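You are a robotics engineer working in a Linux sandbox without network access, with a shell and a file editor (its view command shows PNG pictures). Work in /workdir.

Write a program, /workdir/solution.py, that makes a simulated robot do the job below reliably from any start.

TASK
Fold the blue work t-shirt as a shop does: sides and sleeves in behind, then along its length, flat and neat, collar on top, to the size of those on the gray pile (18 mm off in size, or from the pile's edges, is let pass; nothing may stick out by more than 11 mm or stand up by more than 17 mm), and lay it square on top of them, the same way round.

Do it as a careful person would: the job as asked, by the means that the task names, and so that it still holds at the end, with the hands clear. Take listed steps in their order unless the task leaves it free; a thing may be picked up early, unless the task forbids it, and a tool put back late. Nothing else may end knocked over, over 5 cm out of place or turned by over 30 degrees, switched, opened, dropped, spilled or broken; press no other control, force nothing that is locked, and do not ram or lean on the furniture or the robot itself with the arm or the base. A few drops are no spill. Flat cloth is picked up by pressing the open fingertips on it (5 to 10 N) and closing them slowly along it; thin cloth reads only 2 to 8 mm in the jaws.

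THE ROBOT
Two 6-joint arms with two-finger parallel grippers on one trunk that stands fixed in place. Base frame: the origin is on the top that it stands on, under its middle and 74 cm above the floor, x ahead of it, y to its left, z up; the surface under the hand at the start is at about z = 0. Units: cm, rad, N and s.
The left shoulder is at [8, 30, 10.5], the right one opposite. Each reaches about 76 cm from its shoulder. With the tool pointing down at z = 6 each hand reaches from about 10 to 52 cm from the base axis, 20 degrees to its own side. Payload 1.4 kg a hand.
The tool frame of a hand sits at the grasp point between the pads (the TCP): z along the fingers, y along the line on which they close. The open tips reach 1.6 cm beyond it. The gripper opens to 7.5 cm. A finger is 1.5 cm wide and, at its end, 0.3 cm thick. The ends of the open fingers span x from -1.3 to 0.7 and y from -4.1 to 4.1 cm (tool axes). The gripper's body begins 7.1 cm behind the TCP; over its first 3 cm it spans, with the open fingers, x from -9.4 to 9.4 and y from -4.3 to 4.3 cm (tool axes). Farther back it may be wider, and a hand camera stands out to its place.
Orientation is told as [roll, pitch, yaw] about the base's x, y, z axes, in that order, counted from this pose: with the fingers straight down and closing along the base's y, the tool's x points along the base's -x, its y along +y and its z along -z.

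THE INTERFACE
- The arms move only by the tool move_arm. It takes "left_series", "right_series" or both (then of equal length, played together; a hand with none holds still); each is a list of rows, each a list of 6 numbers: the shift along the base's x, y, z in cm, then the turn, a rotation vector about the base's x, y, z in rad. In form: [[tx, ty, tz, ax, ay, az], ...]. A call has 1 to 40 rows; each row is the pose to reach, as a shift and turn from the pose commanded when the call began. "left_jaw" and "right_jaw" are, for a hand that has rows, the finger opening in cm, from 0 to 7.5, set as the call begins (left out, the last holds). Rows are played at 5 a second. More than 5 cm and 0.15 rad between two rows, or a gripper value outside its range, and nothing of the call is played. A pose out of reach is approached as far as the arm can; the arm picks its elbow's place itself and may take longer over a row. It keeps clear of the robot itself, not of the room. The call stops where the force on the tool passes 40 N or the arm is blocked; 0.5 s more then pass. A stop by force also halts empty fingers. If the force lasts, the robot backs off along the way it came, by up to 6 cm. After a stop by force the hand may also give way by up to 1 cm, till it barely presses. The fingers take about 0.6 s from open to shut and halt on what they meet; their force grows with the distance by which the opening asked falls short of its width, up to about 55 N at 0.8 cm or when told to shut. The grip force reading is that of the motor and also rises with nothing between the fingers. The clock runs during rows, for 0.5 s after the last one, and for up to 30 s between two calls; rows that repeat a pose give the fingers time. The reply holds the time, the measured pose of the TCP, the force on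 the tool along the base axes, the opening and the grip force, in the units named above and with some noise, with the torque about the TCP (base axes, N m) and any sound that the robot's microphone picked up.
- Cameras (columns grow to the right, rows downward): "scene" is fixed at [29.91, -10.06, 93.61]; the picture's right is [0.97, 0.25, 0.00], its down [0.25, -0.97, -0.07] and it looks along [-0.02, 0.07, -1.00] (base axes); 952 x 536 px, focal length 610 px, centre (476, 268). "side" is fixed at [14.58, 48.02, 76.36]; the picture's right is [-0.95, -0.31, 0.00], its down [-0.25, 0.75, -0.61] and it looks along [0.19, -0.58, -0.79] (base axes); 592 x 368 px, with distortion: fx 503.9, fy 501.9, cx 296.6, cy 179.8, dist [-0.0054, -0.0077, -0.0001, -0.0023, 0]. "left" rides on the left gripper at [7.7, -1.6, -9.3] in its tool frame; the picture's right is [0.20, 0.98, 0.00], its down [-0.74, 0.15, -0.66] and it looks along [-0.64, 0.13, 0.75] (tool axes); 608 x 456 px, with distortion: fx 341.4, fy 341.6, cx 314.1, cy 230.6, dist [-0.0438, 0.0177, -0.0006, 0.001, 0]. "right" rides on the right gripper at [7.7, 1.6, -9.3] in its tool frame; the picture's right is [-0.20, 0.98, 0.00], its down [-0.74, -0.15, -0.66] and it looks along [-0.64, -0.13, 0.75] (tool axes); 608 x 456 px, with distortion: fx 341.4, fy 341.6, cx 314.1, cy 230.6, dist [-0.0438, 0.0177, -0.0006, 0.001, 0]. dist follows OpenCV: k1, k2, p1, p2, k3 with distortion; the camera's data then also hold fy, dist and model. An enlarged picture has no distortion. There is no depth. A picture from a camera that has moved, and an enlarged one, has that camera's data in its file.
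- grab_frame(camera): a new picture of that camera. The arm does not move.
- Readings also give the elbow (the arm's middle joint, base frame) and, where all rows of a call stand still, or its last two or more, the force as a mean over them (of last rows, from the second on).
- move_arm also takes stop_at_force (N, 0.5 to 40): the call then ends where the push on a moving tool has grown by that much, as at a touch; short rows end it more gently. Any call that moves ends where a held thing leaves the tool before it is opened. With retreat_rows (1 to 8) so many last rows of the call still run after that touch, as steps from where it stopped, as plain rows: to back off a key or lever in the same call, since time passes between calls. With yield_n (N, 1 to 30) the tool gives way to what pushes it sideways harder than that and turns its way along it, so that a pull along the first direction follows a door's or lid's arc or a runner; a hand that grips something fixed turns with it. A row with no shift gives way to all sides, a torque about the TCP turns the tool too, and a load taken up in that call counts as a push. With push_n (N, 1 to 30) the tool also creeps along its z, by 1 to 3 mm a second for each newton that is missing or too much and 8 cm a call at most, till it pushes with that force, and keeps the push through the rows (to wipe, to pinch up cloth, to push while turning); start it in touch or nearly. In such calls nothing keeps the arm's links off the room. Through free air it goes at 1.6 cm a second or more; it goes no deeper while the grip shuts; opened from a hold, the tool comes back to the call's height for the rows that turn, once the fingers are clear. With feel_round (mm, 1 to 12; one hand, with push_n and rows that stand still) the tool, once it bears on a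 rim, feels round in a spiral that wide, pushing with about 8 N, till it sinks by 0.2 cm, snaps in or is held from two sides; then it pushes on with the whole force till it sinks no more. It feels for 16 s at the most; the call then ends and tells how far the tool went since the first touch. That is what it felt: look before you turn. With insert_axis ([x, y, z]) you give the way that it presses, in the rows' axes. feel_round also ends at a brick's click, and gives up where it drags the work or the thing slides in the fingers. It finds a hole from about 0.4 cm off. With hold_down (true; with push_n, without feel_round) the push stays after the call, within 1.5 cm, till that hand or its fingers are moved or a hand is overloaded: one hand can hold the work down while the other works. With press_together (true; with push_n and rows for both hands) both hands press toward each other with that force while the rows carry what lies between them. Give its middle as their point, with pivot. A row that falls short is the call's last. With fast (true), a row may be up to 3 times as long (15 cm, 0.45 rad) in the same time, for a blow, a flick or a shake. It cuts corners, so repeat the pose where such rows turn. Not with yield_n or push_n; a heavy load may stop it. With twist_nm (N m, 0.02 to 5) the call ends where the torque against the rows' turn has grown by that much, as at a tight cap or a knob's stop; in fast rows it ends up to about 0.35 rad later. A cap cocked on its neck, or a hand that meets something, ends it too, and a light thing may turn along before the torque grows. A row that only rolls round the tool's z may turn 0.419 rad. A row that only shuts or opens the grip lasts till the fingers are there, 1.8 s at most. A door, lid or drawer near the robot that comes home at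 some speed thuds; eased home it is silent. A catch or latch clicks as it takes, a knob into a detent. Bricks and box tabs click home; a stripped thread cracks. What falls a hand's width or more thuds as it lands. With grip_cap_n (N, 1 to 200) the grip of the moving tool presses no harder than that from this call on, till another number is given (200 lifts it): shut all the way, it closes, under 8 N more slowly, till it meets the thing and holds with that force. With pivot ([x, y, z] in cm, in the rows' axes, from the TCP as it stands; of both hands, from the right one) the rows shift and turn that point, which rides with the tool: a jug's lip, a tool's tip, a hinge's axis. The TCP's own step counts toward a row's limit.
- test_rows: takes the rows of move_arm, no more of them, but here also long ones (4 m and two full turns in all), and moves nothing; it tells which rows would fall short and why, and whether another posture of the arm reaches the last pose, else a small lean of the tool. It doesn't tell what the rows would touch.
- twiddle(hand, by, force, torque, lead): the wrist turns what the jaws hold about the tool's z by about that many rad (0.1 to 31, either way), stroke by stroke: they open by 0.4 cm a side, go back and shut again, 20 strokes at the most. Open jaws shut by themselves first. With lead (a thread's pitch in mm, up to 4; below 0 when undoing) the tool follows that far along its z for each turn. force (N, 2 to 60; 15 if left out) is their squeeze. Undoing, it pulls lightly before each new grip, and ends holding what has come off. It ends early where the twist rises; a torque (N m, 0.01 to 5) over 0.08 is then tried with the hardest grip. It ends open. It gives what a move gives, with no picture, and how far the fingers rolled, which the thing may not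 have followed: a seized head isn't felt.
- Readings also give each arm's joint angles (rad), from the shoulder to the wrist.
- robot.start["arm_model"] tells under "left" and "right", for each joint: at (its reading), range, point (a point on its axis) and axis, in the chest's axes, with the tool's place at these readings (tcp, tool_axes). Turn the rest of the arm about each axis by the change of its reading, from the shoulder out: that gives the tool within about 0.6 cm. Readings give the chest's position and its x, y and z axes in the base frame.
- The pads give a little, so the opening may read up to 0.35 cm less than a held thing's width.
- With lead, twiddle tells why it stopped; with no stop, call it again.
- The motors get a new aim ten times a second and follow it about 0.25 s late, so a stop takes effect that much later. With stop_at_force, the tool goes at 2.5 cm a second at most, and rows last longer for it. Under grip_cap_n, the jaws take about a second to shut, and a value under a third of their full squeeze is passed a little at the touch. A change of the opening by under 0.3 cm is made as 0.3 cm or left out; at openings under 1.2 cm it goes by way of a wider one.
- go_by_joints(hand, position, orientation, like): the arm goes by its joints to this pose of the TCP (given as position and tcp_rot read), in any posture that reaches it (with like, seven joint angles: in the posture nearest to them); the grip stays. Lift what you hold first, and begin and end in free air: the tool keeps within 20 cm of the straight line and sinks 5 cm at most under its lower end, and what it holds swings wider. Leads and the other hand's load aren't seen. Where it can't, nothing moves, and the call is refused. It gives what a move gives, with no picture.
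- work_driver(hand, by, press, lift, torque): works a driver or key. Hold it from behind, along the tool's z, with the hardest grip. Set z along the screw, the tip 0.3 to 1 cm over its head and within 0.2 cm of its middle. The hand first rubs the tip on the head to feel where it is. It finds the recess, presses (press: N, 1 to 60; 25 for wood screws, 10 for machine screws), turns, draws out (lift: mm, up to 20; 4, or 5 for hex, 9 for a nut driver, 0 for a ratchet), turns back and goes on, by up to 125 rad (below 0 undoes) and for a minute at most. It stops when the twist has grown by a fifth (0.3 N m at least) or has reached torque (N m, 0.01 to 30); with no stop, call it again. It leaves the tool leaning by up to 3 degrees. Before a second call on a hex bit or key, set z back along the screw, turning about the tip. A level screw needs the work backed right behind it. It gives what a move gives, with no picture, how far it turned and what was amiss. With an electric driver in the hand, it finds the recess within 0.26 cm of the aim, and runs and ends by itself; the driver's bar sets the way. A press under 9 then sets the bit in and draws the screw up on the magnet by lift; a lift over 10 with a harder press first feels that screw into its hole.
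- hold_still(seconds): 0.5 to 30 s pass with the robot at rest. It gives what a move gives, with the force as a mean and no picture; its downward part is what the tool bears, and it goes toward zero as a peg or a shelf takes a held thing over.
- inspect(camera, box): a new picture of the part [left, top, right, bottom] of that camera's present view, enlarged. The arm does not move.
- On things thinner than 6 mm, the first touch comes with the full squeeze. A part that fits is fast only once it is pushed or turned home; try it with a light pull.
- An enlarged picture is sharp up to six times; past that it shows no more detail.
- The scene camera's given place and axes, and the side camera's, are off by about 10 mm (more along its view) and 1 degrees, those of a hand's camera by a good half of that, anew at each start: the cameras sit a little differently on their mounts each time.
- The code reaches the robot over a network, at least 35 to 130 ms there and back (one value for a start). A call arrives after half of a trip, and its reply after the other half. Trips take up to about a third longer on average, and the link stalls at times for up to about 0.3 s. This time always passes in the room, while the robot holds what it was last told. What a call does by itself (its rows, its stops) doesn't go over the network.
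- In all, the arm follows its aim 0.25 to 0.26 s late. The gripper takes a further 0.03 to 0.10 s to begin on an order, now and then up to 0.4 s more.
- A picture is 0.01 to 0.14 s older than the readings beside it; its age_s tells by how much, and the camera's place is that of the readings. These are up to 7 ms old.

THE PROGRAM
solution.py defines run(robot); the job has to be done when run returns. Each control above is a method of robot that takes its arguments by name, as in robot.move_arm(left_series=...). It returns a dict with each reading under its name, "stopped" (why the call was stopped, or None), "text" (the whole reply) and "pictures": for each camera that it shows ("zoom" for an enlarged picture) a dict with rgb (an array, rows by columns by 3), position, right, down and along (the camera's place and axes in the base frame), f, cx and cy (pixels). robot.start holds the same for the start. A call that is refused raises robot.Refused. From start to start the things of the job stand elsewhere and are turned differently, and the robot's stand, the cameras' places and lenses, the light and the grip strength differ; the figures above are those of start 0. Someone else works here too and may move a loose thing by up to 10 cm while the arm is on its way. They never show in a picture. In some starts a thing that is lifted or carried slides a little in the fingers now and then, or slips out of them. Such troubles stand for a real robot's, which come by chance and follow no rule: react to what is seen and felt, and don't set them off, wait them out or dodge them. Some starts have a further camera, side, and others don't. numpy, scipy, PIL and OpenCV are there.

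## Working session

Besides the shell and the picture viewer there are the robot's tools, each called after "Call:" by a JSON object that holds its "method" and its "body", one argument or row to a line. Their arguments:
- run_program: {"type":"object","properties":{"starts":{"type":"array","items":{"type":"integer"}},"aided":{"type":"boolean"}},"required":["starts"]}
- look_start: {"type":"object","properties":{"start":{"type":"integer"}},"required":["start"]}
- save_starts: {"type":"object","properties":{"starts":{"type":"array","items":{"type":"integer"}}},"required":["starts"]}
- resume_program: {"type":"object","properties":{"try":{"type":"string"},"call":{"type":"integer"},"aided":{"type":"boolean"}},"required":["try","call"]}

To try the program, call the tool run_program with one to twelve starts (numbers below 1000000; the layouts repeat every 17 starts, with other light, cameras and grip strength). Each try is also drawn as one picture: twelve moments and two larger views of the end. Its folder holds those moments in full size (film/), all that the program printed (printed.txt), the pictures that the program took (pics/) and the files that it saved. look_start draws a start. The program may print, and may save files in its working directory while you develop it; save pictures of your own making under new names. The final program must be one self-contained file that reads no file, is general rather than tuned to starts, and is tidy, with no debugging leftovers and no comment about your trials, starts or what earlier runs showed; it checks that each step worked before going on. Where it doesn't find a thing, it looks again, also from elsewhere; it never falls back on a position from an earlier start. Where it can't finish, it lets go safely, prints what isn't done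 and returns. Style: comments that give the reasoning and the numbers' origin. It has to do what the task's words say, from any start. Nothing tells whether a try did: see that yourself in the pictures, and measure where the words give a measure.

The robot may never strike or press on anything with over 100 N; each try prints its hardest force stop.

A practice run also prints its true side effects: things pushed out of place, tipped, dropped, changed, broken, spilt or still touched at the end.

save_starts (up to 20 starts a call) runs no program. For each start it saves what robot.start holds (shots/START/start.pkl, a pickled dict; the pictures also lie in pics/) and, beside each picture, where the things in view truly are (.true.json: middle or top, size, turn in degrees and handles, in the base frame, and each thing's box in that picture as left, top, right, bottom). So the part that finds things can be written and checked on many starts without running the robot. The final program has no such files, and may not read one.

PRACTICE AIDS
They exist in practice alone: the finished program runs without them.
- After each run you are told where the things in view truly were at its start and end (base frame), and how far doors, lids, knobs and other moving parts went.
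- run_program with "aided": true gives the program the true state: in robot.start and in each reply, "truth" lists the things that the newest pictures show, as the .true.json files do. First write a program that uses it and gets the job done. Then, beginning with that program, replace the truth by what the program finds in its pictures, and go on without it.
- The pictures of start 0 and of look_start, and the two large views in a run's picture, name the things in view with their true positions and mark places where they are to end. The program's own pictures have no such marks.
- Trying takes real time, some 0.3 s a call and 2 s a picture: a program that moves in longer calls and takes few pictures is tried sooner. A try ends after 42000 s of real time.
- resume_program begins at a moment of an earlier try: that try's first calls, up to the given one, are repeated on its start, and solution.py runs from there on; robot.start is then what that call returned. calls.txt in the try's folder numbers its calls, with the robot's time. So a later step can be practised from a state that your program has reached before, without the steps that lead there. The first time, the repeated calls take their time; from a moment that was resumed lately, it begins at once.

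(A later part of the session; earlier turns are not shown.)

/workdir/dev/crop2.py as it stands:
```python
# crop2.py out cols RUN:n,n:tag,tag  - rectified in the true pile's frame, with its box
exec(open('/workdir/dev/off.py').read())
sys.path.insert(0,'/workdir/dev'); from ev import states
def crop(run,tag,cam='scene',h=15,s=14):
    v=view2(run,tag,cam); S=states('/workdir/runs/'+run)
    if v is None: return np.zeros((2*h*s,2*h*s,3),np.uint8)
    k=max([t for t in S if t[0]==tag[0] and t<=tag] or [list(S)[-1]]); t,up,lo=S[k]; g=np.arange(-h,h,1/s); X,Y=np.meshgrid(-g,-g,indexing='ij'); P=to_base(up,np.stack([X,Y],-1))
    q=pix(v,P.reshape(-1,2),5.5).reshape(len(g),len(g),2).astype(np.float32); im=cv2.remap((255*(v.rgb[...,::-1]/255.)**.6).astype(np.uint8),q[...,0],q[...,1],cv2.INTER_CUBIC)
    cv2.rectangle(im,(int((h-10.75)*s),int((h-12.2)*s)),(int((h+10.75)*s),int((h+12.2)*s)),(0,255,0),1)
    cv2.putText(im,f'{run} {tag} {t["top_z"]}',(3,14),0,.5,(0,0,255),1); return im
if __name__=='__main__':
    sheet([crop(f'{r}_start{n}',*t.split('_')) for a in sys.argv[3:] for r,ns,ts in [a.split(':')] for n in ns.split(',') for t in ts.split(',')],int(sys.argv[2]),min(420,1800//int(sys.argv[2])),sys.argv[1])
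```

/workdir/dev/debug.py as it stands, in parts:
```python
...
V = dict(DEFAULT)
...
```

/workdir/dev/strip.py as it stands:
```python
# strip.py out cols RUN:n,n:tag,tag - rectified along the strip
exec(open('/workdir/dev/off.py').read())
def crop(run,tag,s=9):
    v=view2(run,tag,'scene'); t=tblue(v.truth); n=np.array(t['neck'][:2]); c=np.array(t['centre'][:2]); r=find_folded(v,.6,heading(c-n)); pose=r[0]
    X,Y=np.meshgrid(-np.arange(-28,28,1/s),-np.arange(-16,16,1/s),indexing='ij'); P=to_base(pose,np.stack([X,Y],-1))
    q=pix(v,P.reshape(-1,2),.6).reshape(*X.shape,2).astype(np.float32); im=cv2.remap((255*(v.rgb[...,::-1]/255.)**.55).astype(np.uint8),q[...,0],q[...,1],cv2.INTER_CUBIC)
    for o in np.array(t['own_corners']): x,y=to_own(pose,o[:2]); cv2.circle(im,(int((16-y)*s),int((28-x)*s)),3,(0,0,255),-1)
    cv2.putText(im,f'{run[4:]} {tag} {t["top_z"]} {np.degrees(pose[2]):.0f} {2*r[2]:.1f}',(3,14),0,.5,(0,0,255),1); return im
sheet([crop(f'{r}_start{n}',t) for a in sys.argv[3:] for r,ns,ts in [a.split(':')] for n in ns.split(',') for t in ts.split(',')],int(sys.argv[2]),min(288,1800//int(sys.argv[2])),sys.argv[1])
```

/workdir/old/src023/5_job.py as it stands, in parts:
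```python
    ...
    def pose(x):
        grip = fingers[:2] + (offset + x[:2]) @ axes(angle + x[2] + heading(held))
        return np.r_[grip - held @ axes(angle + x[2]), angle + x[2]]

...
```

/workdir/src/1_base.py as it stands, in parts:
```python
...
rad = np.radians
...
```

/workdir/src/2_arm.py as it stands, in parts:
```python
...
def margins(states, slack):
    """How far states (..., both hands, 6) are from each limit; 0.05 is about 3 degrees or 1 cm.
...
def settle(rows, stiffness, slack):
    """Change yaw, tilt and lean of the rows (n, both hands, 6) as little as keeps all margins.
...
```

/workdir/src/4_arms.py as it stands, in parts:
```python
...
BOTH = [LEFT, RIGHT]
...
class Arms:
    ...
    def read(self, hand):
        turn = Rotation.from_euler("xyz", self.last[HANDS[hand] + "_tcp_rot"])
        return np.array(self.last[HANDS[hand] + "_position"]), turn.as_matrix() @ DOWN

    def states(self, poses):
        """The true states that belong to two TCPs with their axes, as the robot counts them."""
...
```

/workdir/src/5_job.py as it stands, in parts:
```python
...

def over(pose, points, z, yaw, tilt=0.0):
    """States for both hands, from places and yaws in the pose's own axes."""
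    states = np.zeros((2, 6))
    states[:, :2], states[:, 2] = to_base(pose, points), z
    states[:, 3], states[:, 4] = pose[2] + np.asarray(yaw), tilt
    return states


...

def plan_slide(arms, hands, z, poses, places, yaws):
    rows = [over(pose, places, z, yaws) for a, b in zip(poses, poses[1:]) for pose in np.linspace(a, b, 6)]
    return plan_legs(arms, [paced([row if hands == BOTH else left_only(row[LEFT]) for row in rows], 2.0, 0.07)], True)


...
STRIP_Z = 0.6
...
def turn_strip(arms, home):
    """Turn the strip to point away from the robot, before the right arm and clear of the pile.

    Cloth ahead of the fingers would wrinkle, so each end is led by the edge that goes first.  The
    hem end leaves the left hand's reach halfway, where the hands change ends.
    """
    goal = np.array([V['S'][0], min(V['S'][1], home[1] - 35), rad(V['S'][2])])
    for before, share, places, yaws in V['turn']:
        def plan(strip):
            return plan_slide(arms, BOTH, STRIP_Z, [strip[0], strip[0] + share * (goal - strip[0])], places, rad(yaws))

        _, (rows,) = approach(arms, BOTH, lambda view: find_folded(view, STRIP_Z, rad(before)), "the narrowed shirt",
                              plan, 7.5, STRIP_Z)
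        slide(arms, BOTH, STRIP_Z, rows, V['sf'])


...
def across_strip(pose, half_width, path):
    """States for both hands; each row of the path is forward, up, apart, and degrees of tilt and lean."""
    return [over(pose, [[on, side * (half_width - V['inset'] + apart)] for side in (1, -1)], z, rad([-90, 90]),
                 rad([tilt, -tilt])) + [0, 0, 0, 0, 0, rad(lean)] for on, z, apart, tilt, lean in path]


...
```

```bash
cd /workdir; cat > /tmp/g5.py <<'E'
import glob
exec(''.join(open(f).read() for f in sorted(glob.glob('/workdir/src/*.py'))))
np.set_printoptions(suppress=True,precision=2,linewidth=200)
sl=np.zeros((2,5))
def test(name,a,b,places,yaws,leans):
    rows=[over(p,places,.6,rad(yaws)) for p in np.linspace(a*np.array([1,1,np.pi/180]),b*np.array([1,1,np.pi/180]),6)]
    rows=np.array(rows); rows[...,5]=rad(leans)
    rows=settle(rows,[3,1e4,.6],sl); m=margins(rows,sl)
    print(name,a,b,places,yaws,'min %.2f row %d idx %d'%(m.min(),m.min(1).argmin(),m.min(0).argmin()),'yaw',np.degrees(rows[[0,-1],:,3]).round().ravel(),'lean',np.degrees(rows[[0,-1],:,5]).round().ravel())
for mid in ([36,-11,35],[36,-11,28],[38,-9,35],[38,-9,45]):
  for pl in ([[-12,5],[20,-4]],[[-8,5],[20,-4]]):
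    test('2',np.array(mid),np.array([36.2,-13.4,5]),pl,[-100,0],[30,15])
  test('1',np.array([35,-6,103]),np.array(mid),[[17,-5.5],[-14,5.5]],[-90,-60],[20,0])
  test('1',np.array([34,-29,101]),np.array(mid),[[17,-5.5],[-14,5.5]],[-90,-60],[20,0])
E
python3 /tmp/g5.py
```

```text
2 [ 36 -11  35] [ 36.2 -13.4   5. ] [[-12, 5], [20, -4]] [-100, 0] min -0.11 row 0 idx 6 yaw [-64.  28. -94.   5.] lean [44. 20. 42. 24.]
2 [ 36 -11  35] [ 36.2 -13.4   5. ] [[-8, 5], [20, -4]] [-100, 0] min 0.04 row 0 idx 6 yaw [-68.  36. -95.   5.] lean [43. 40. 39. 33.]
1 [ 35  -6 103] [ 36 -11  35] [[17, -5.5], [-14, 5.5]] [-90, -60] min 0.07 row 5 idx 0 yaw [ 13.  43. -54. -25.] lean [26. -0. 29. -0.]
1 [ 34 -29 101] [ 36 -11  35] [[17, -5.5], [-14, 5.5]] [-90, -60] min 0.04 row 3 idx 12 yaw [ 11.  40. -54. -26.] lean [ 26. -13.  29. -14.]
2 [ 36 -11  28] [ 36.2 -13.4   5. ] [[-12, 5], [20, -4]] [-100, 0] min 0.03 row 0 idx 6 yaw [-76.  30. -95.   5.] lean [43. 40. 39. 33.]
2 [ 36 -11  28] [ 36.2 -13.4   5. ] [[-8, 5], [20, -4]] [-100, 0] min 0.04 row 0 idx 6 yaw [-74.  29. -95.   5.] lean [42. 34. 39. 28.]
1 [ 35  -6 103] [ 36 -11  28] [[17, -5.5], [-14, 5.5]] [-90, -60] min 0.06 row 5 idx 0 yaw [ 13.  43. -61. -32.] lean [29. -0. 34. -0.]
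1 [ 34 -29 101] [ 36 -11  28] [[17, -5.5], [-14, 5.5]] [-90, -60] min 0.04 row 3 idx 12 yaw [ 11.  40. -61. -33.] lean [ 29. -13.  34. -14.]
2 [38 -9 35] [ 36.2 -13.4   5. ] [[-12, 5], [20, -4]] [-100, 0] min 0.00 row 0 idx 6 yaw [-74.  38. -96.   5.] lean [43. 43. 40. 36.]
2 [38 -9 35] [ 36.2 -13.4   5. ] [[-8, 5], [20, -4]] [-100, 0] min 0.04 row 0 idx 6 yaw [-68.  36. -95.   5.] lean [42. 41. 39. 33.]
1 [ 35  -6 103] [38 -9 35] [[17, -5.5], [-14, 5.5]] [-90, -60] min 0.07 row 5 idx 0 yaw [ 13.  43. -54. -25.] lean [27. -0. 31. -0.]
1 [ 34 -29 101] [38 -9 35] [[17, -5.5], [-14, 5.5]] [-90, -60] min 0.05 row 3 idx 12 yaw [ 11.  41. -54. -26.] lean [27. -6. 31. -7.]
2 [38 -9 45] [ 36.2 -13.4   5. ] [[-12, 5], [20, -4]] [-100, 0] min -0.16 row 0 idx 6 yaw [-53.  51. -94.   6.] lean [44. 27. 42. 26.]
2 [38 -9 45] [ 36.2 -13.4   5. ] [[-8, 5], [20, -4]] [-100, 0] min 0.01 row 0 idx 6 yaw [-69.  44. -97.   5.] lean [43. 43. 40. 36.]
1 [ 35  -6 103] [38 -9 45] [[17, -5.5], [-14, 5.5]] [-90, -60] min 0.07 row 5 idx 0 yaw [ 13.  43. -45. -15.] lean [23. -0. 24. -0.]
1 [ 34 -29 101] [38 -9 45] [[17, -5.5], [-14, 5.5]] [-90, -60] min 0.05 row 3 idx 12 yaw [ 11.  41. -45. -15.] lean [23. -6. 24. -7.]
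```

```bash
cd /workdir; python3 - <<'E'
p='src/5_job.py'; s=open(p).read()
s=s.replace('''    goal = np.array([V['S'][0], min(V['S'][1], home[1] - 35), rad(V['S'][2])])
    for before, share, places, yaws in V['turn']:
        def plan(strip):
            return plan_slide(arms, BOTH, STRIP_Z, [strip[0], strip[0] + share * (goal - strip[0])], places, rad(yaws))
''','''    for before, goal, places, yaws, leans in V['turn']:
        def plan(strip):
            return plan_slide(arms, BOTH, STRIP_Z, [strip[0], np.r_[goal[:2], rad(goal[2])]], places, rad(yaws), rad(leans))
''')
s=s.replace('''def plan_slide(arms, hands, z, poses, places, yaws):
    rows = [over(pose, places, z, yaws) for a, b in zip(poses, poses[1:]) for pose in np.linspace(a, b, 6)]
''','''def plan_slide(arms, hands, z, poses, places, yaws, leans=0.0):
    rows = [over(pose, places, z, yaws, 0, leans) for a, b in zip(poses, poses[1:]) for pose in np.linspace(a, b, 6)]
''')
s=s.replace('''def over(pose, points, z, yaw, tilt=0.0):''','''def over(pose, points, z, yaw, tilt=0.0, lean=0.0):''').replace('''    states[:, 3], states[:, 4] = pose[2] + np.asarray(yaw), tilt
''','''    states[:, 3], states[:, 4], states[:, 5] = pose[2] + np.asarray(yaw), tilt, lean
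''')
s=s.replace('''                 rad([tilt, -tilt])) + [0, 0, 0, 0, 0, rad(lean)] for on, z, apart, tilt, lean in path]''','''                 rad([tilt, -tilt]), rad(lean)) for on, z, apart, tilt, lean in path]''')
open(p,'w').write(s)
E
cat > /tmp/mk.py <<'E'
import sys; sys.path.insert(0,'/workdir/dev'); from mk2 import mk
import numpy as np
def up(a=0): return [[0,.5,0,0,14],[-2,6,a/2,0,16],[-6,13,a,5,20],[-10,19,a,12,24],[-13,25,a,20,26],[-13.4,27.5,a,20,26]]
def down(d=0,a=0):
    z=.55*d
    return [[-16+d*.6,27.7+z/2,a,20,26],[-13.5+d,27+z,a,18,26],[-8.3+d,24.1+z/2,a,12,22],[-.3+d,15.6,a,5,18],[5.7+d/2,9.1,a,0,16],[7.7,7.1,max(a,.2),0,16],[9.7,6.3,max(a,.3),0,16]]
def pats(f): return [(10,4,0,6),(10,-4,0,6)]+[(x,y,0,f) for x,y in ((-1,4),(-1,-4),(-5,4),(-5,-4),(3,0))]
ONE=[(90,(36.2,-12.5,18),[[16.5,-5.5],[-14,5.5]],[-90,-60],[20,0])]
TWO=[(90,(36,-11,27),[[17,-5.5],[-14,5.5]],[-90,-60],[20,0]),(30,(37,-13.4,4),[[-10,5],[20,-4]],[-100,0],[35,20])]
D=dict(half=(8.8,8.7,8.9),turn=TWO,sf=6,open=6,ph=-3,px=(37,38),inset=2.2,at=1.0,up=up(),down=down(),bias=(0,0),v2=2.6,pats=pats(6))
g=[1,1,0,1,1,1,0,0,0,1,0]; PB=[np.roll(g,i) for i in range(11)]+[np.zeros(11,int)]
VAR={}
for n,r in zip([0,1,2,3,5,7,8,9,11,12,13,15],PB):
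    a=.7*int(r[0]); VAR[n]=dict(up=up(a),turn=ONE if r[1] else TWO,down=down(-4 if r[2] else -1.5,a),inset=3.8 if r[3] else 2.2,v2=1.6 if r[4] else 2.6,half=(9.3,9.1,9.3) if r[5] else (8.7,8.6,8.8),pats=pats(14 if r[6] else 6),open=4.2 if r[7] else 6,code=''.join(map(str,r[:8])))
if __name__=='__main__':
    mk(D,VAR,{}); print({n:v['code'] for n,v in VAR.items()})
E
python3 /tmp/mk.py; (timeout 280 python3 dev/fake2.py 0 3 5 2 8 9 > /tmp/o1 2>&1 &  timeout 280 python3 dev/fake2.py 1 12 15 7 11 13 > /tmp/o2 2>&1; wait); cat /tmp/o1 /tmp/o2 | cut -c1-170
```

```text
[0, 1, 2, 3, 5, 7, 8, 9, 11, 12, 13, 15] []
{0: '11011100', 1: '01101110', 2: '10110111', 3: '01011011', 5: '00101101', 7: '00010110', 8: '10001011', 9: '11000101', 11: '11100010', 12: '01110001', 13: '10111000', 15: '00000000'}
Done: the folded shirt lies on the pile.
0 t 157 cpu 7.1 BESIDE [38.   13.66 -0.05] [-0.11 -0.67 -0.25] strip [ 36.07 -12.56   0.31] AGAIN [-0.01  0.    0.08] JUDGE [ 0.72 -1.79 -0.92 -0.93]
Done: the folded shirt lies on the pile.
3 t 161 cpu 7.5 BESIDE [38.   13.55 -0.05] [-0.26 -0.72 -0.3 ] strip [ 36.05 -12.69   0.31] AGAIN [-0.   -0.01  0.12] JUDGE [ 0.29 -1.27 -1.04 -1.22]
Done: the folded shirt lies on the pile.
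5 t 172 cpu 7.7 BESIDE [38.    8.99 -0.05] [-0.2  -0.71  0.65] strip [ 36.92 -13.44   0.07] AGAIN [-0.    0.    0.08] JUDGE [ 0.5  -1.46 -1.21 -0.88]
Not done: folding the shirt along its length, laying it square on the pile (an edge of the shirt is 2.1 cm off the pile's).
2 t 171 cpu 7.3 BESIDE [38.    8.96 -0.05] [-0.28 -0.59  0.46] strip [ 36.96 -13.45   0.07] AGAIN [-0.01 -0.01  0.09] JUDGE [ 0.52 -2.06 -0.93 -0.44]
Not done: folding the shirt along its length, laying it square on the pile (an edge of the shirt is 1.9 cm off the pile's).
8 t 175 cpu 7.5 BESIDE [38.    9.   -0.05] [-0.37 -0.76  1.39] strip [ 37.01 -13.42   0.07] AGAIN [0.02 0.   0.  ] JUDGE [ 0.57 -1.91 -1.05 -0.78]
Not done: folding the shirt along its length, laying it square on the pile (an edge of the shirt is 2.0 cm off the pile's).
9 t 153 cpu 7.0 BESIDE [37.   13.3  -0.05] [-0.03 -0.64 -0.17] strip [ 36.12 -12.61   0.32] AGAIN [-0.   -0.01  0.04] JUDGE [ 0.54 -2.   -1.01 -1.02]
Done: the folded shirt lies on the pile.
1 t 158 cpu 7.2 BESIDE [38.   13.63 -0.05] [-0.26 -0.75  0.88] strip [ 36.09 -12.6    0.31] AGAIN [0.03 0.   0.08] JUDGE [ 0.36 -1.25 -1.33 -1.34]
Done: the folded shirt lies on the pile.
12 t 154 cpu 7.2 BESIDE [38.   13.63 -0.05] [-0.24 -0.75  0.74] strip [ 36.06 -12.58   0.31] AGAIN [-0.01 -0.01  0.15] JUDGE [ 0.45 -1.43 -1.31 -0.98]
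Done: the folded shirt lies on the pile.
15 t 171 cpu 7.5 BESIDE [38.    9.02 -0.05] [-0.19 -0.71 -0.03] strip [ 36.92 -13.44   0.07] AGAIN None JUDGE [ 0.2  -1.49 -1.37 -0.83]
Done: the folded shirt lies on the pile.
7 t 171 cpu 7.7 BESIDE [38.    9.01 -0.05] [-0.27 -0.76  0.96] strip [ 36.98 -13.41   0.07] AGAIN [0.01 0.01 0.03] JUDGE [ 0.51 -1.49 -1.25 -0.95]
Not done: folding the shirt along its length, laying it square on the pile (an edge of the shirt is 1.8 cm off the pile's).
11 t 154 cpu 6.8 BESIDE [38.   13.66 -0.05] [-0.22 -0.72 -0.  ] strip [ 36.09 -12.59   0.32] AGAIN [ 0.04 -0.   -0.01] JUDGE [ 0.4  -1.82 -1.29 -0.89]
Not done: folding the shirt along its length, laying it square on the pile (an edge of the shirt is 1.8 cm off the pile's).
13 t 174 cpu 7.1 BESIDE [38.    9.03 -0.05] [-0.2  -0.73 -0.23] strip [ 36.9  -13.43   0.07] AGAIN [0.02 0.01 0.02] JUDGE [ 0.54 -1.84 -1.23 -0.82]
```

Call:
{"method": "run_program", "body": {
  "starts": [0,1,2,3,5,7,8,9,11,12,13,15],
  "aided": true
}}

```text
start 0: the program ran to its end; ended at 174 s after 116 calls; force stops 0; side effects: tee pile was pushed out of place; picture: runs/029_start0/film.png
truly, at the start (base frame, cm): blue work t-shirt middle [35.4, -9.2, 0.2], its own corners (two of the hem, then the upper outer ends) [[45.9, 20.8, 0.2], [10.8, 10.8, 0.3], [12.5, -28.9, 0.3], [65.3, -13.8, 0.3]], the middle of its top edge [41.6, -30.7, 0.2], 100% lying open; folded gray t-shirt middle [43.9, 37.5, 3.1], turned 80.0 degrees; folded gray t-shirt middle [43.0, 37.9, 1.0], turned 78.0 degrees; white wash tub middle [7.0, -56.0, 3.5], turned 90.0 degrees
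truly, at the end (base frame, cm): blue work t-shirt middle [38.8, 15.3, 5.1], its own corners (two of the hem, then the upper outer ends) [[26.4, 11.0, 5.3], [29.0, 24.6, 4.6], [31.5, 14.8, 4.7], [34.3, 16.6, 4.7]], the middle of its top edge [26.4, 16.6, 4.4], 30% lying open; white wash tub middle [7.0, -56.0, 3.5], turned 90.0 degrees
Done: the folded shirt lies on the pile.

start 1: the program ran to its end; ended at 183 s after 125 calls; force stops 0; side effects: tee pile was pushed out of place; picture: runs/029_start1/film.png
truly, at the start (base frame, cm): blue work t-shirt middle [33.9, -8.8, 0.2], its own corners (two of the hem, then the upper outer ends) [[42.9, 21.7, 0.2], [8.3, 10.0, 0.3], [11.9, -29.5, 0.3], [63.9, -12.0, 0.3]], the middle of its top edge [41.0, -30.0, 0.2], 100% lying open; folded gray t-shirt middle [43.7, 41.5, 3.1], turned 109.0 degrees; folded gray t-shirt middle [42.8, 40.2, 1.0], turned 106.0 degrees; white wash tub middle [7.0, -56.0, 3.5], turned 90.0 degrees
truly, at the end (base frame, cm): blue work t-shirt middle [38.9, 14.7, 5.1], its own corners (two of the hem, then the upper outer ends) [[26.9, 10.4, 4.9], [27.4, 23.5, 4.6], [33.7, 13.8, 4.7], [35.5, 17.6, 4.7]], the middle of its top edge [27.1, 16.9, 4.8], 30% lying open; white wash tub middle [7.0, -56.0, 3.5], turned 90.0 degrees
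Not done: folding the shirt along its length, laying it square on the pile (an edge of the shirt is 2.2 cm off the pile's).

start 2: the program ran to its end; ended at 182 s after 124 calls; force stops 0; side effects: tee pile was pushed out of place; picture: runs/029_start2/film.png
truly, at the start (base frame, cm): blue work t-shirt middle [38.2, -10.4, 0.2], its own corners (two of the hem, then the upper outer ends) [[52.4, 18.0, 0.2], [16.4, 12.6, 0.3], [13.0, -27.0, 0.3], [67.2, -18.9, 0.3]], the middle of its top edge [41.5, -32.5, 0.2], 100% lying open; folded gray t-shirt middle [48.3, 37.5, 3.1], turned 97.0 degrees; folded gray t-shirt middle [47.1, 36.5, 1.0], turned 94.0 degrees; white wash tub middle [7.0, -56.0, 3.5], turned 90.0 degrees
truly, at the end (base frame, cm): blue work t-shirt middle [38.8, 12.1, 5.0], its own corners (two of the hem, then the upper outer ends) [[26.3, 3.0, 3.8], [27.8, 23.5, 2.6], [30.8, 15.6, 4.8], [34.8, 14.7, 4.7]], the middle of its top edge [27.3, 12.8, 4.5], 31% lying open; white wash tub middle [7.0, -56.0, 3.5], turned 90.0 degrees
Not done: folding the shirt along its length, laying it square on the pile (an edge of the shirt is 3.3 cm off the pile's).

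start 3: the program ran to its end; ended at 188 s after 118 calls; force stops 0; side effects: tee pile was pushed out of place; picture: runs/029_start3/film.png
truly, at the start (base frame, cm): blue work t-shirt middle [34.2, -31.6, 0.2], its own corners (two of the hem, then the upper outer ends) [[46.8, -2.5, 0.2], [11.1, -9.9, 0.3], [9.9, -49.6, 0.3], [63.6, -38.4, 0.3]], the middle of its top edge [38.7, -53.5, 0.2], 100% lying open; folded gray t-shirt middle [42.9, 24.5, 3.1], turned 76.0 degrees; folded gray t-shirt middle [42.0, 24.6, 1.0], turned 73.0 degrees
truly, at the end (base frame, cm): blue work t-shirt middle [37.5, 13.2, 5.3], its own corners (two of the hem, then the upper outer ends) [[25.0, 9.0, 4.1], [26.7, 19.2, 4.4], [31.9, 9.6, 5.5], [32.5, 18.2, 5.0]], the middle of its top edge [25.8, 14.6, 4.2], 26% lying open; white wash tub middle [7.0, -76.0, 3.5], turned 90.0 degrees
Done: the folded shirt lies on the pile.

start 5: the program ran to its end; ended at 188 s after 125 calls; force stops 0; side effects: tee pile was pushed out of place; picture: runs/029_start5/film.png
truly, at the start (base frame, cm): blue work t-shirt middle [35.9, -9.4, 0.2], its own corners (two of the hem, then the upper outer ends) [[46.1, 20.7, 0.2], [11.1, 10.5, 0.3], [13.0, -29.2, 0.2], [65.7, -13.9, 0.3]], the middle of its top edge [42.1, -30.9, 0.2], 100% lying open; folded gray t-shirt middle [41.1, 38.7, 3.1], turned 102.0 degrees; folded gray t-shirt middle [40.0, 37.4, 1.0], turned 99.0 degrees; white wash tub middle [7.0, -56.0, 3.5], turned 90.0 degrees
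truly, at the end (base frame, cm): blue work t-shirt middle [37.0, 10.8, 5.2], its own corners (two of the hem, then the upper outer ends) [[24.9, 4.9, 5.0], [25.7, 18.0, 5.3], [30.4, 8.3, 5.2], [33.8, 11.1, 4.9]], the middle of its top edge [25.2, 12.6, 4.8], 29% lying open; white wash tub middle [7.0, -56.0, 3.5], turned 90.0 degrees
Done: the folded shirt lies on the pile.

start 7: the program ran to its end; ended at 186 s after 124 calls; force stops 0; side effects: tee pile was pushed out of place; picture: runs/029_start7/film.png
truly, at the start (base frame, cm): blue work t-shirt middle [38.9, -11.7, 0.2], its own corners (two of the hem, then the upper outer ends) [[53.2, 16.7, 0.2], [17.1, 11.3, 0.3], [13.6, -28.2, 0.3], [67.9, -20.2, 0.3]], the middle of its top edge [42.2, -33.9, 0.2], 100% lying open; folded gray t-shirt middle [44.1, 41.0, 3.1], turned 109.0 degrees; folded gray t-shirt middle [43.2, 39.7, 1.0], turned 106.0 degrees; white wash tub middle [7.0, -56.0, 3.5], turned 90.0 degrees
truly, at the end (base frame, cm): blue work t-shirt middle [38.9, 10.0, 5.2], its own corners (two of the hem, then the upper outer ends) [[26.7, 0.6, 4.3], [27.8, 18.9, 4.4], [31.5, 7.6, 5.0], [33.0, 12.1, 4.6]], the middle of its top edge [27.4, 10.3, 4.5], 29% lying open; white wash tub middle [7.0, -56.0, 3.5], turned 90.0 degrees
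Not done: folding the shirt along its length, laying it square on the pile (an edge of the shirt is 2.0 cm off the pile's).

start 8: the program ran to its end; ended at 195 s after 124 calls; force stops 0; side effects: tee pile was pushed out of place; picture: runs/029_start8/film.png
truly, at the start (base frame, cm): blue work t-shirt middle [36.9, -7.3, 0.2], its own corners (two of the hem, then the upper outer ends) [[50.5, 21.4, 0.2], [14.5, 15.2, 0.3], [11.9, -24.4, 0.3], [66.0, -15.2, 0.3]], the middle of its top edge [40.6, -29.4, 0.2], 100% lying open; folded gray t-shirt middle [44.6, 41.4, 3.1], turned 118.0 degrees; folded gray t-shirt middle [44.0, 40.6, 1.0], turned 116.0 degrees; white wash tub middle [7.0, -56.0, 3.5], turned 90.0 degrees
truly, at the end (base frame, cm): blue work t-shirt middle [37.9, 10.6, 5.2], its own corners (two of the hem, then the upper outer ends) [[25.7, 3.5, 4.2], [27.1, 21.1, 4.5], [31.7, 7.2, 5.2], [32.8, 13.4, 4.7]], the middle of its top edge [26.1, 11.4, 4.1], 29% lying open; white wash tub middle [7.0, -56.0, 3.5], turned 90.0 degrees
Done: the folded shirt lies on the pile.

start 9: the program ran to its end; ended at 162 s after 115 calls; force stops 0; side effects: tee pile was pushed out of place; picture: runs/029_start9/film.png
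truly, at the start (base frame, cm): blue work t-shirt middle [34.9, -9.5, 0.2], its own corners (two of the hem, then the upper outer ends) [[44.6, 20.8, 0.2], [9.7, 9.9, 0.3], [12.4, -29.7, 0.3], [64.8, -13.4, 0.3]], the middle of its top edge [41.5, -30.9, 0.2], 100% lying open; folded gray t-shirt middle [39.1, 40.1, 3.1], turned 84.0 degrees; folded gray t-shirt middle [38.1, 40.4, 1.0], turned 81.0 degrees; white wash tub middle [7.0, -56.0, 3.5], turned 90.0 degrees
truly, at the end (base frame, cm): blue work t-shirt middle [35.5, 15.2, 4.7], its own corners (two of the hem, then the upper outer ends) [[23.9, 5.4, 4.4], [27.1, 26.0, 0.2], [25.9, 23.5, 4.6], [29.8, 16.3, 4.7]], the middle of its top edge [23.8, 15.3, 3.9], 33% lying open; white wash tub middle [7.0, -56.0, 3.5], turned 90.0 degrees
Not done: folding the shirt along its length, laying it square on the pile (an edge of the shirt is 2.7 cm off the pile's).

start 11: the program ran to its end; ended at 165 s after 115 calls; force stops 0; side effects: tee pile was pushed out of place; picture: runs/029_start11/film.png
truly, at the start (base frame, cm): blue work t-shirt middle [34.0, -11.0, 0.2], its own corners (two of the hem, then the upper outer ends) [[42.9, 19.5, 0.2], [8.4, 7.8, 0.3], [12.1, -31.8, 0.3], [64.0, -14.2, 0.3]], the middle of its top edge [41.2, -32.2, 0.2], 100% lying open; folded gray t-shirt middle [45.2, 38.1, 3.1], turned 90.0 degrees; folded gray t-shirt middle [44.3, 37.7, 1.0], turned 87.0 degrees; white wash tub middle [7.0, -56.0, 3.5], turned 90.0 degrees
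truly, at the end (base frame, cm): blue work t-shirt middle [38.5, 16.3, 5.2], its own corners (two of the hem, then the upper outer ends) [[27.0, 11.2, 4.6], [29.5, 27.3, 4.4], [27.8, 18.1, 4.3], [35.0, 21.9, 5.0]], the middle of its top edge [26.3, 16.0, 4.2], 29% lying open; white wash tub middle [7.0, -56.0, 3.5], turned 90.0 degrees
Not done: folding the shirt along its length, laying it square on the pile (an edge of the shirt is 2.4 cm off the pile's).

start 12: the program ran to its end; ended at 162 s after 115 calls; force stops 0; side effects: tee pile was pushed out of place; picture: runs/029_start12/film.png
truly, at the start (base frame, cm): blue work t-shirt middle [39.0, -6.6, 0.2], its own corners (two of the hem, then the upper outer ends) [[53.0, 21.9, 0.2], [17.0, 16.2, 0.3], [13.9, -23.4, 0.3], [68.1, -14.9, 0.3]], the middle of its top edge [42.5, -28.7, 0.2], 100% lying open; folded gray t-shirt middle [41.9, 39.7, 3.1], turned 105.0 degrees; folded gray t-shirt middle [40.8, 38.4, 1.0], turned 102.0 degrees; white wash tub middle [7.0, -56.0, 3.5], turned 90.0 degrees
truly, at the end (base frame, cm): blue work t-shirt middle [38.8, 13.9, 5.3], its own corners (two of the hem, then the upper outer ends) [[27.2, 10.1, 4.8], [27.0, 23.0, 4.2], [31.1, 10.5, 5.9], [33.3, 17.8, 4.7]], the middle of its top edge [27.4, 13.5, 4.6], 27% lying open; white wash tub middle [7.0, -56.0, 3.5], turned 90.0 degrees
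Done: the folded shirt lies on the pile.

start 13: the program ran to its end; ended at 191 s after 124 calls; force stops 0; side effects: tee pile was pushed out of place; picture: runs/029_start13/film.png
truly, at the start (base frame, cm): blue work t-shirt middle [38.6, -6.2, 0.2], its own corners (two of the hem, then the upper outer ends) [[53.8, 21.6, 0.2], [17.6, 17.6, 0.3], [12.7, -21.9, 0.3], [67.3, -15.7, 0.3]], the middle of its top edge [41.1, -28.5, 0.2], 100% lying open; folded gray t-shirt middle [45.8, 36.9, 3.1], turned 83.0 degrees; folded gray t-shirt middle [44.9, 37.2, 1.0], turned 80.0 degrees; white wash tub middle [7.0, -56.0, 3.5], turned 90.0 degrees
truly, at the end (base frame, cm): blue work t-shirt middle [38.4, 9.0, 5.2], its own corners (two of the hem, then the upper outer ends) [[25.3, 2.5, 3.8], [26.7, 16.0, 4.8], [33.0, 3.8, 5.5], [36.4, 7.3, 5.7]], the middle of its top edge [26.5, 10.2, 4.8], 28% lying open; white wash tub middle [7.0, -56.0, 3.5], turned 90.0 degrees
Done: the folded shirt lies on the pile.

start 15: the program ran to its end; ended at 190 s after 124 calls; force stops 0; side effects: tee pile was pushed out of place; picture: runs/029_start15/film.png
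truly, at the start (base frame, cm): blue work t-shirt middle [37.8, -10.6, 0.2], its own corners (two of the hem, then the upper outer ends) [[52.6, 17.5, 0.2], [16.4, 12.8, 0.3], [12.2, -26.7, 0.3], [66.7, -19.6, 0.3]], the middle of its top edge [40.7, -32.8, 0.2], 100% lying open; folded gray t-shirt middle [47.3, 43.0, 3.1], turned 85.0 degrees; folded gray t-shirt middle [46.4, 43.1, 1.0], turned 82.0 degrees; white wash tub middle [7.0, -56.0, 3.5], turned 90.0 degrees
truly, at the end (base frame, cm): blue work t-shirt middle [37.7, 11.0, 5.2], its own corners (two of the hem, then the upper outer ends) [[25.6, 5.6, 4.6], [25.9, 15.6, 4.7], [29.3, 9.6, 4.8], [33.0, 16.7, 5.2]], the middle of its top edge [26.1, 12.0, 4.7], 29% lying open; white wash tub middle [7.0, -56.0, 3.5], turned 90.0 degrees
Done: the folded shirt lies on the pile.
```

```bash
cd /workdir; python3 dev/ev.py 029 | cut -c1-140; for n in 0 1 2 3 5 7 8 9 11 12 13 15; do d=runs/029_start$n; echo "$n $(grep -o "'code': '[01]*'" $d/log.txt) $(grep "TRUTH \(b03\|g01\|e\)" $d/log.txt | sed 's/.*TRUTH \(...\).*"top_z": \([0-9.]*\).*/\2/' | tr '\n' ' ') $(grep -h '^JUDGE\|^letters' $d/log.txt | tr '\n' ' ' | cut -c1-120) $(grep -c '!!' $d/log.txt) $(grep -A2 'g go<set_jaws<pinch' $d/log.txt | grep -o ' w [0-9.]*' | tr -d '\n')"; done; timeout 200 python3 dev/strip.py /tmp/b.png 6 029:0,1,3,9,11,12,2,5,7,8,13,15:g01; timeout 200 python3 dev/crop2.py /tmp/a.png 4 029:0,1,2,3,5,7,8,9,11,12,13,15:z01
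```

```text
  0 z01 sh [-9.7 12.3] [-11.1  -9.8] fold [ 12.3   9.5] [ 10.1 -10.0] neck [-12.1   1.5] hem [-11.8  -9.9] c [ 0.4  0.8] a -4.5 top 7.3 | ho
  1 z01 sh [-10.8  12.0] [-11.0 -10.2] fold [ 11.5   9.8] [10.8 -8.9] neck [-12.0   2.8] hem [-11.8 -12.0] c [-0.1  1.2] a -1.2 top 7.0 | ho
  2 z01 sh [-12.3  12.3] [-12.2 -12.4] fold [ 10.5   8.9] [10.0 -9.4] neck [-12.7   0.7] hem [-13.1 -12.7] c [-1.1  0.6] a -0.5 top 7.3 | ho
  3 z01 sh [-10.8  11.6] [-11.7  -9.5] fold [ 11.2   8.2] [10.6 -8.0] neck [-12.3   1.6] hem [-12.8 -11.6] c [-0.5  0.8] a -2.3 top 7.4 | ho
  5 z01 sh [-10.6  12.4] [-12.0 -10.8] fold [ 10.4   9.5] [ 9.5 -9.8] neck [-12.9   1.5] hem [-12.8 -12.7] c [-1.0  0.3] a -2.9 top 7.5 | ho
  7 z01 sh [-10.2  11.7] [-11.7 -11.9] fold [ 10.4   8.2] [11.6 -8.3] neck [-11.7  -0.6] hem [-12.0 -11.6] c [-0.2 -0.5] a -0.1 top 7.5 | ho
  8 z01 sh [-11.4  11.0] [-11.0 -12.0] fold [ 10.5   8.6] [10.6 -9.7] neck [-12.7  -0.8] hem [-12.5 -12.4] c [-0.8 -0.8] a  0.2 top 7.4 | ho
  9 z01 sh [-9.5 14.3] [-10.7 -12.3] fold [ 10.5   9.6] [11.2 -9.2] neck [-12.7  -0.1] hem [-11.9 -10.2] c [-1.0  0.6] a -1.4 top 7.4 | home
 11 z01 sh [-9.4 14.1] [-10.7  -9.9] fold [ 11.7   7.6] [11.8 -9.2] neck [-11.9  -0.8] hem [-10.8  -9.5] c [ 0.3  0.3] a -4.8 top 7.5 | home
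 12 z01 sh [-12.2  10.3] [-10.0 -10.8] fold [ 9.8  8.9] [10.8 -8.5] neck [-11.9  -1.2] hem [-11.9 -13.0] c [-0.6 -0.0] a  3.0 top 7.8 | home
 13 z01 sh [-11.7  11.1] [-12.5 -10.8] fold [ 10.6   9.1] [ 9.7 -9.2] neck [-12.7   1.0] hem [-13.7 -12.7] c [-0.8  0.2] a -1.4 top 7.3 | ho
 15 z01 sh [-9.8 12.3] [-10.2 -11.9] fold [ 11.2   7.7] [11.0 -8.9] neck [-11.9   0.5] hem [-12.1 -12.3] c [-0.3  0.1] a -1.6 top 7.1 | home
0 'code': '11011100' 3.0 2.8 7.9 7.6 7.4 7.4 7.3 7.3 7.3 7.3 7.3  letters [-0.86  0.25  1.12] [ 36.42 -12.15   0.36] 48.29460037274984 JUDGE [ 0.85 -0.39  0.86  1.36]  0  w 0.62 w 0.64
1 'code': '01101110' 2.9 2.7 7.7 7.7 7.4 7.2 7.1 7.1 7.1 7.0 7.0  letters [-0.44 -0.35  0.38] [ 35.38 -12.36   0.34] 48.45081598444346 JUDGE [ 0.83 -0.13 -0.18  2.21]  0  w 0.62 w 0.65
2 'code': '10110111' 2.5 2.1 7.8 7.6 7.4 7.3 7.3 7.3 7.3 7.3 7.3  letters [-0.72 -0.55  4.69] [ 37.01 -13.45   0.13] 48.41255636581825 JUDGE [ 1.02  1.8  -1.19  3.34]  0  w 0.55 w 0.47
3 'code': '01011011' 2.2 2.9 8.3 7.8 7.5 7.5 7.5 7.4 7.4 7.4 7.4  letters [-0.3  -1.15 -3.45] [ 35.2  -13.19   0.35] 48.399443913438134 JUDGE [ 1.23 -1.04 -0.47  1.13]  1  w 0.55 w 0.5
5 'code': '00101101' 2.2 2.2 7.7 7.7 7.6 7.6 7.5 7.5 7.5 7.5 7.5  letters [-0.62  0.35  2.87] [ 37.14 -13.61   0.13] 48.6174727641034 JUDGE [ 1.25  1.09 -0.68  1.59]  0  w 0.6 w 0.48
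7 'code': '00010110' 2.4 2.4 8.1 7.9 7.6 7.6 7.5 7.5 7.5 7.5 7.5  letters [-1.01 -0.1   2.7 ] [ 37.14 -13.38   0.14] 48.10828040580413 JUDGE [ 0.29  2.   -0.07  0.86]  0  w 0.62 w 0.62
8 'code': '10001011' 2.9 2.5 7.5 7.6 7.6 7.6 7.4 7.4 7.5 7.4 7.4  letters [-0.93  0.4   2.72] [ 37.42 -13.63   0.14] 48.261276309538744 JUDGE [ 1.21  1.77 -0.61  0.16]  0  w 0.63 w 0.42
9 'code': '11000101' 2.4 2.5 7.6 7.6 7.6 7.6 7.4 7.4 7.4 7.4 7.4  letters [-0.71 -0.05  1.97] [ 36.27 -12.48   0.35] 48.972842872811924 JUDGE [ 1.05  2.75 -0.4   1.96]  0  w 0.36 w 0.44
11 'code': '11100010' 2.5 2.3 8.1 7.6 7.6 7.6 7.5 7.5 7.5 7.5 7.5  letters [-0.92  0.25  3.6 ] [ 36.13 -11.5    0.33] 49.00824041457954 JUDGE [ 0.82 -0.24  0.66  2.43]  0  w 0.5 w 0.68
12 'code': '01110001' 3.3 2.7 8.0 7.8 7.8 7.8 7.8 7.8 7.8 7.8 7.8  letters [-0.78 -0.75  1.75] [ 36.91 -12.7    0.32] 48.426068844297234 JUDGE [ 0.57  0.67 -0.02  0.39]  0  w 0.42 w 0.57
13 'code': '10111000' 2.7 2.6 7.7 7.5 7.4 7.4 7.3 7.3 7.3 7.3 7.3  letters [-0.62 -0.05  1.43] [ 36.94 -13.41   0.14] 48.93566284685454 JUDGE [ 1.27  0.38 -0.87  0.36]  0  w 0.66 w 0.57
15 'code': '00000000' 2.5 2.4 7.7 7.5 7.3 7.2 7.2 7.2 7.2 7.1 7.1  letters [-0.67  0.1   2.88] [ 37.12 -13.28   0.12] 49.20047110786639 JUDGE [ 0.46  1.18 -0.24  0.89]  0  w 0.61 w 0.65
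```

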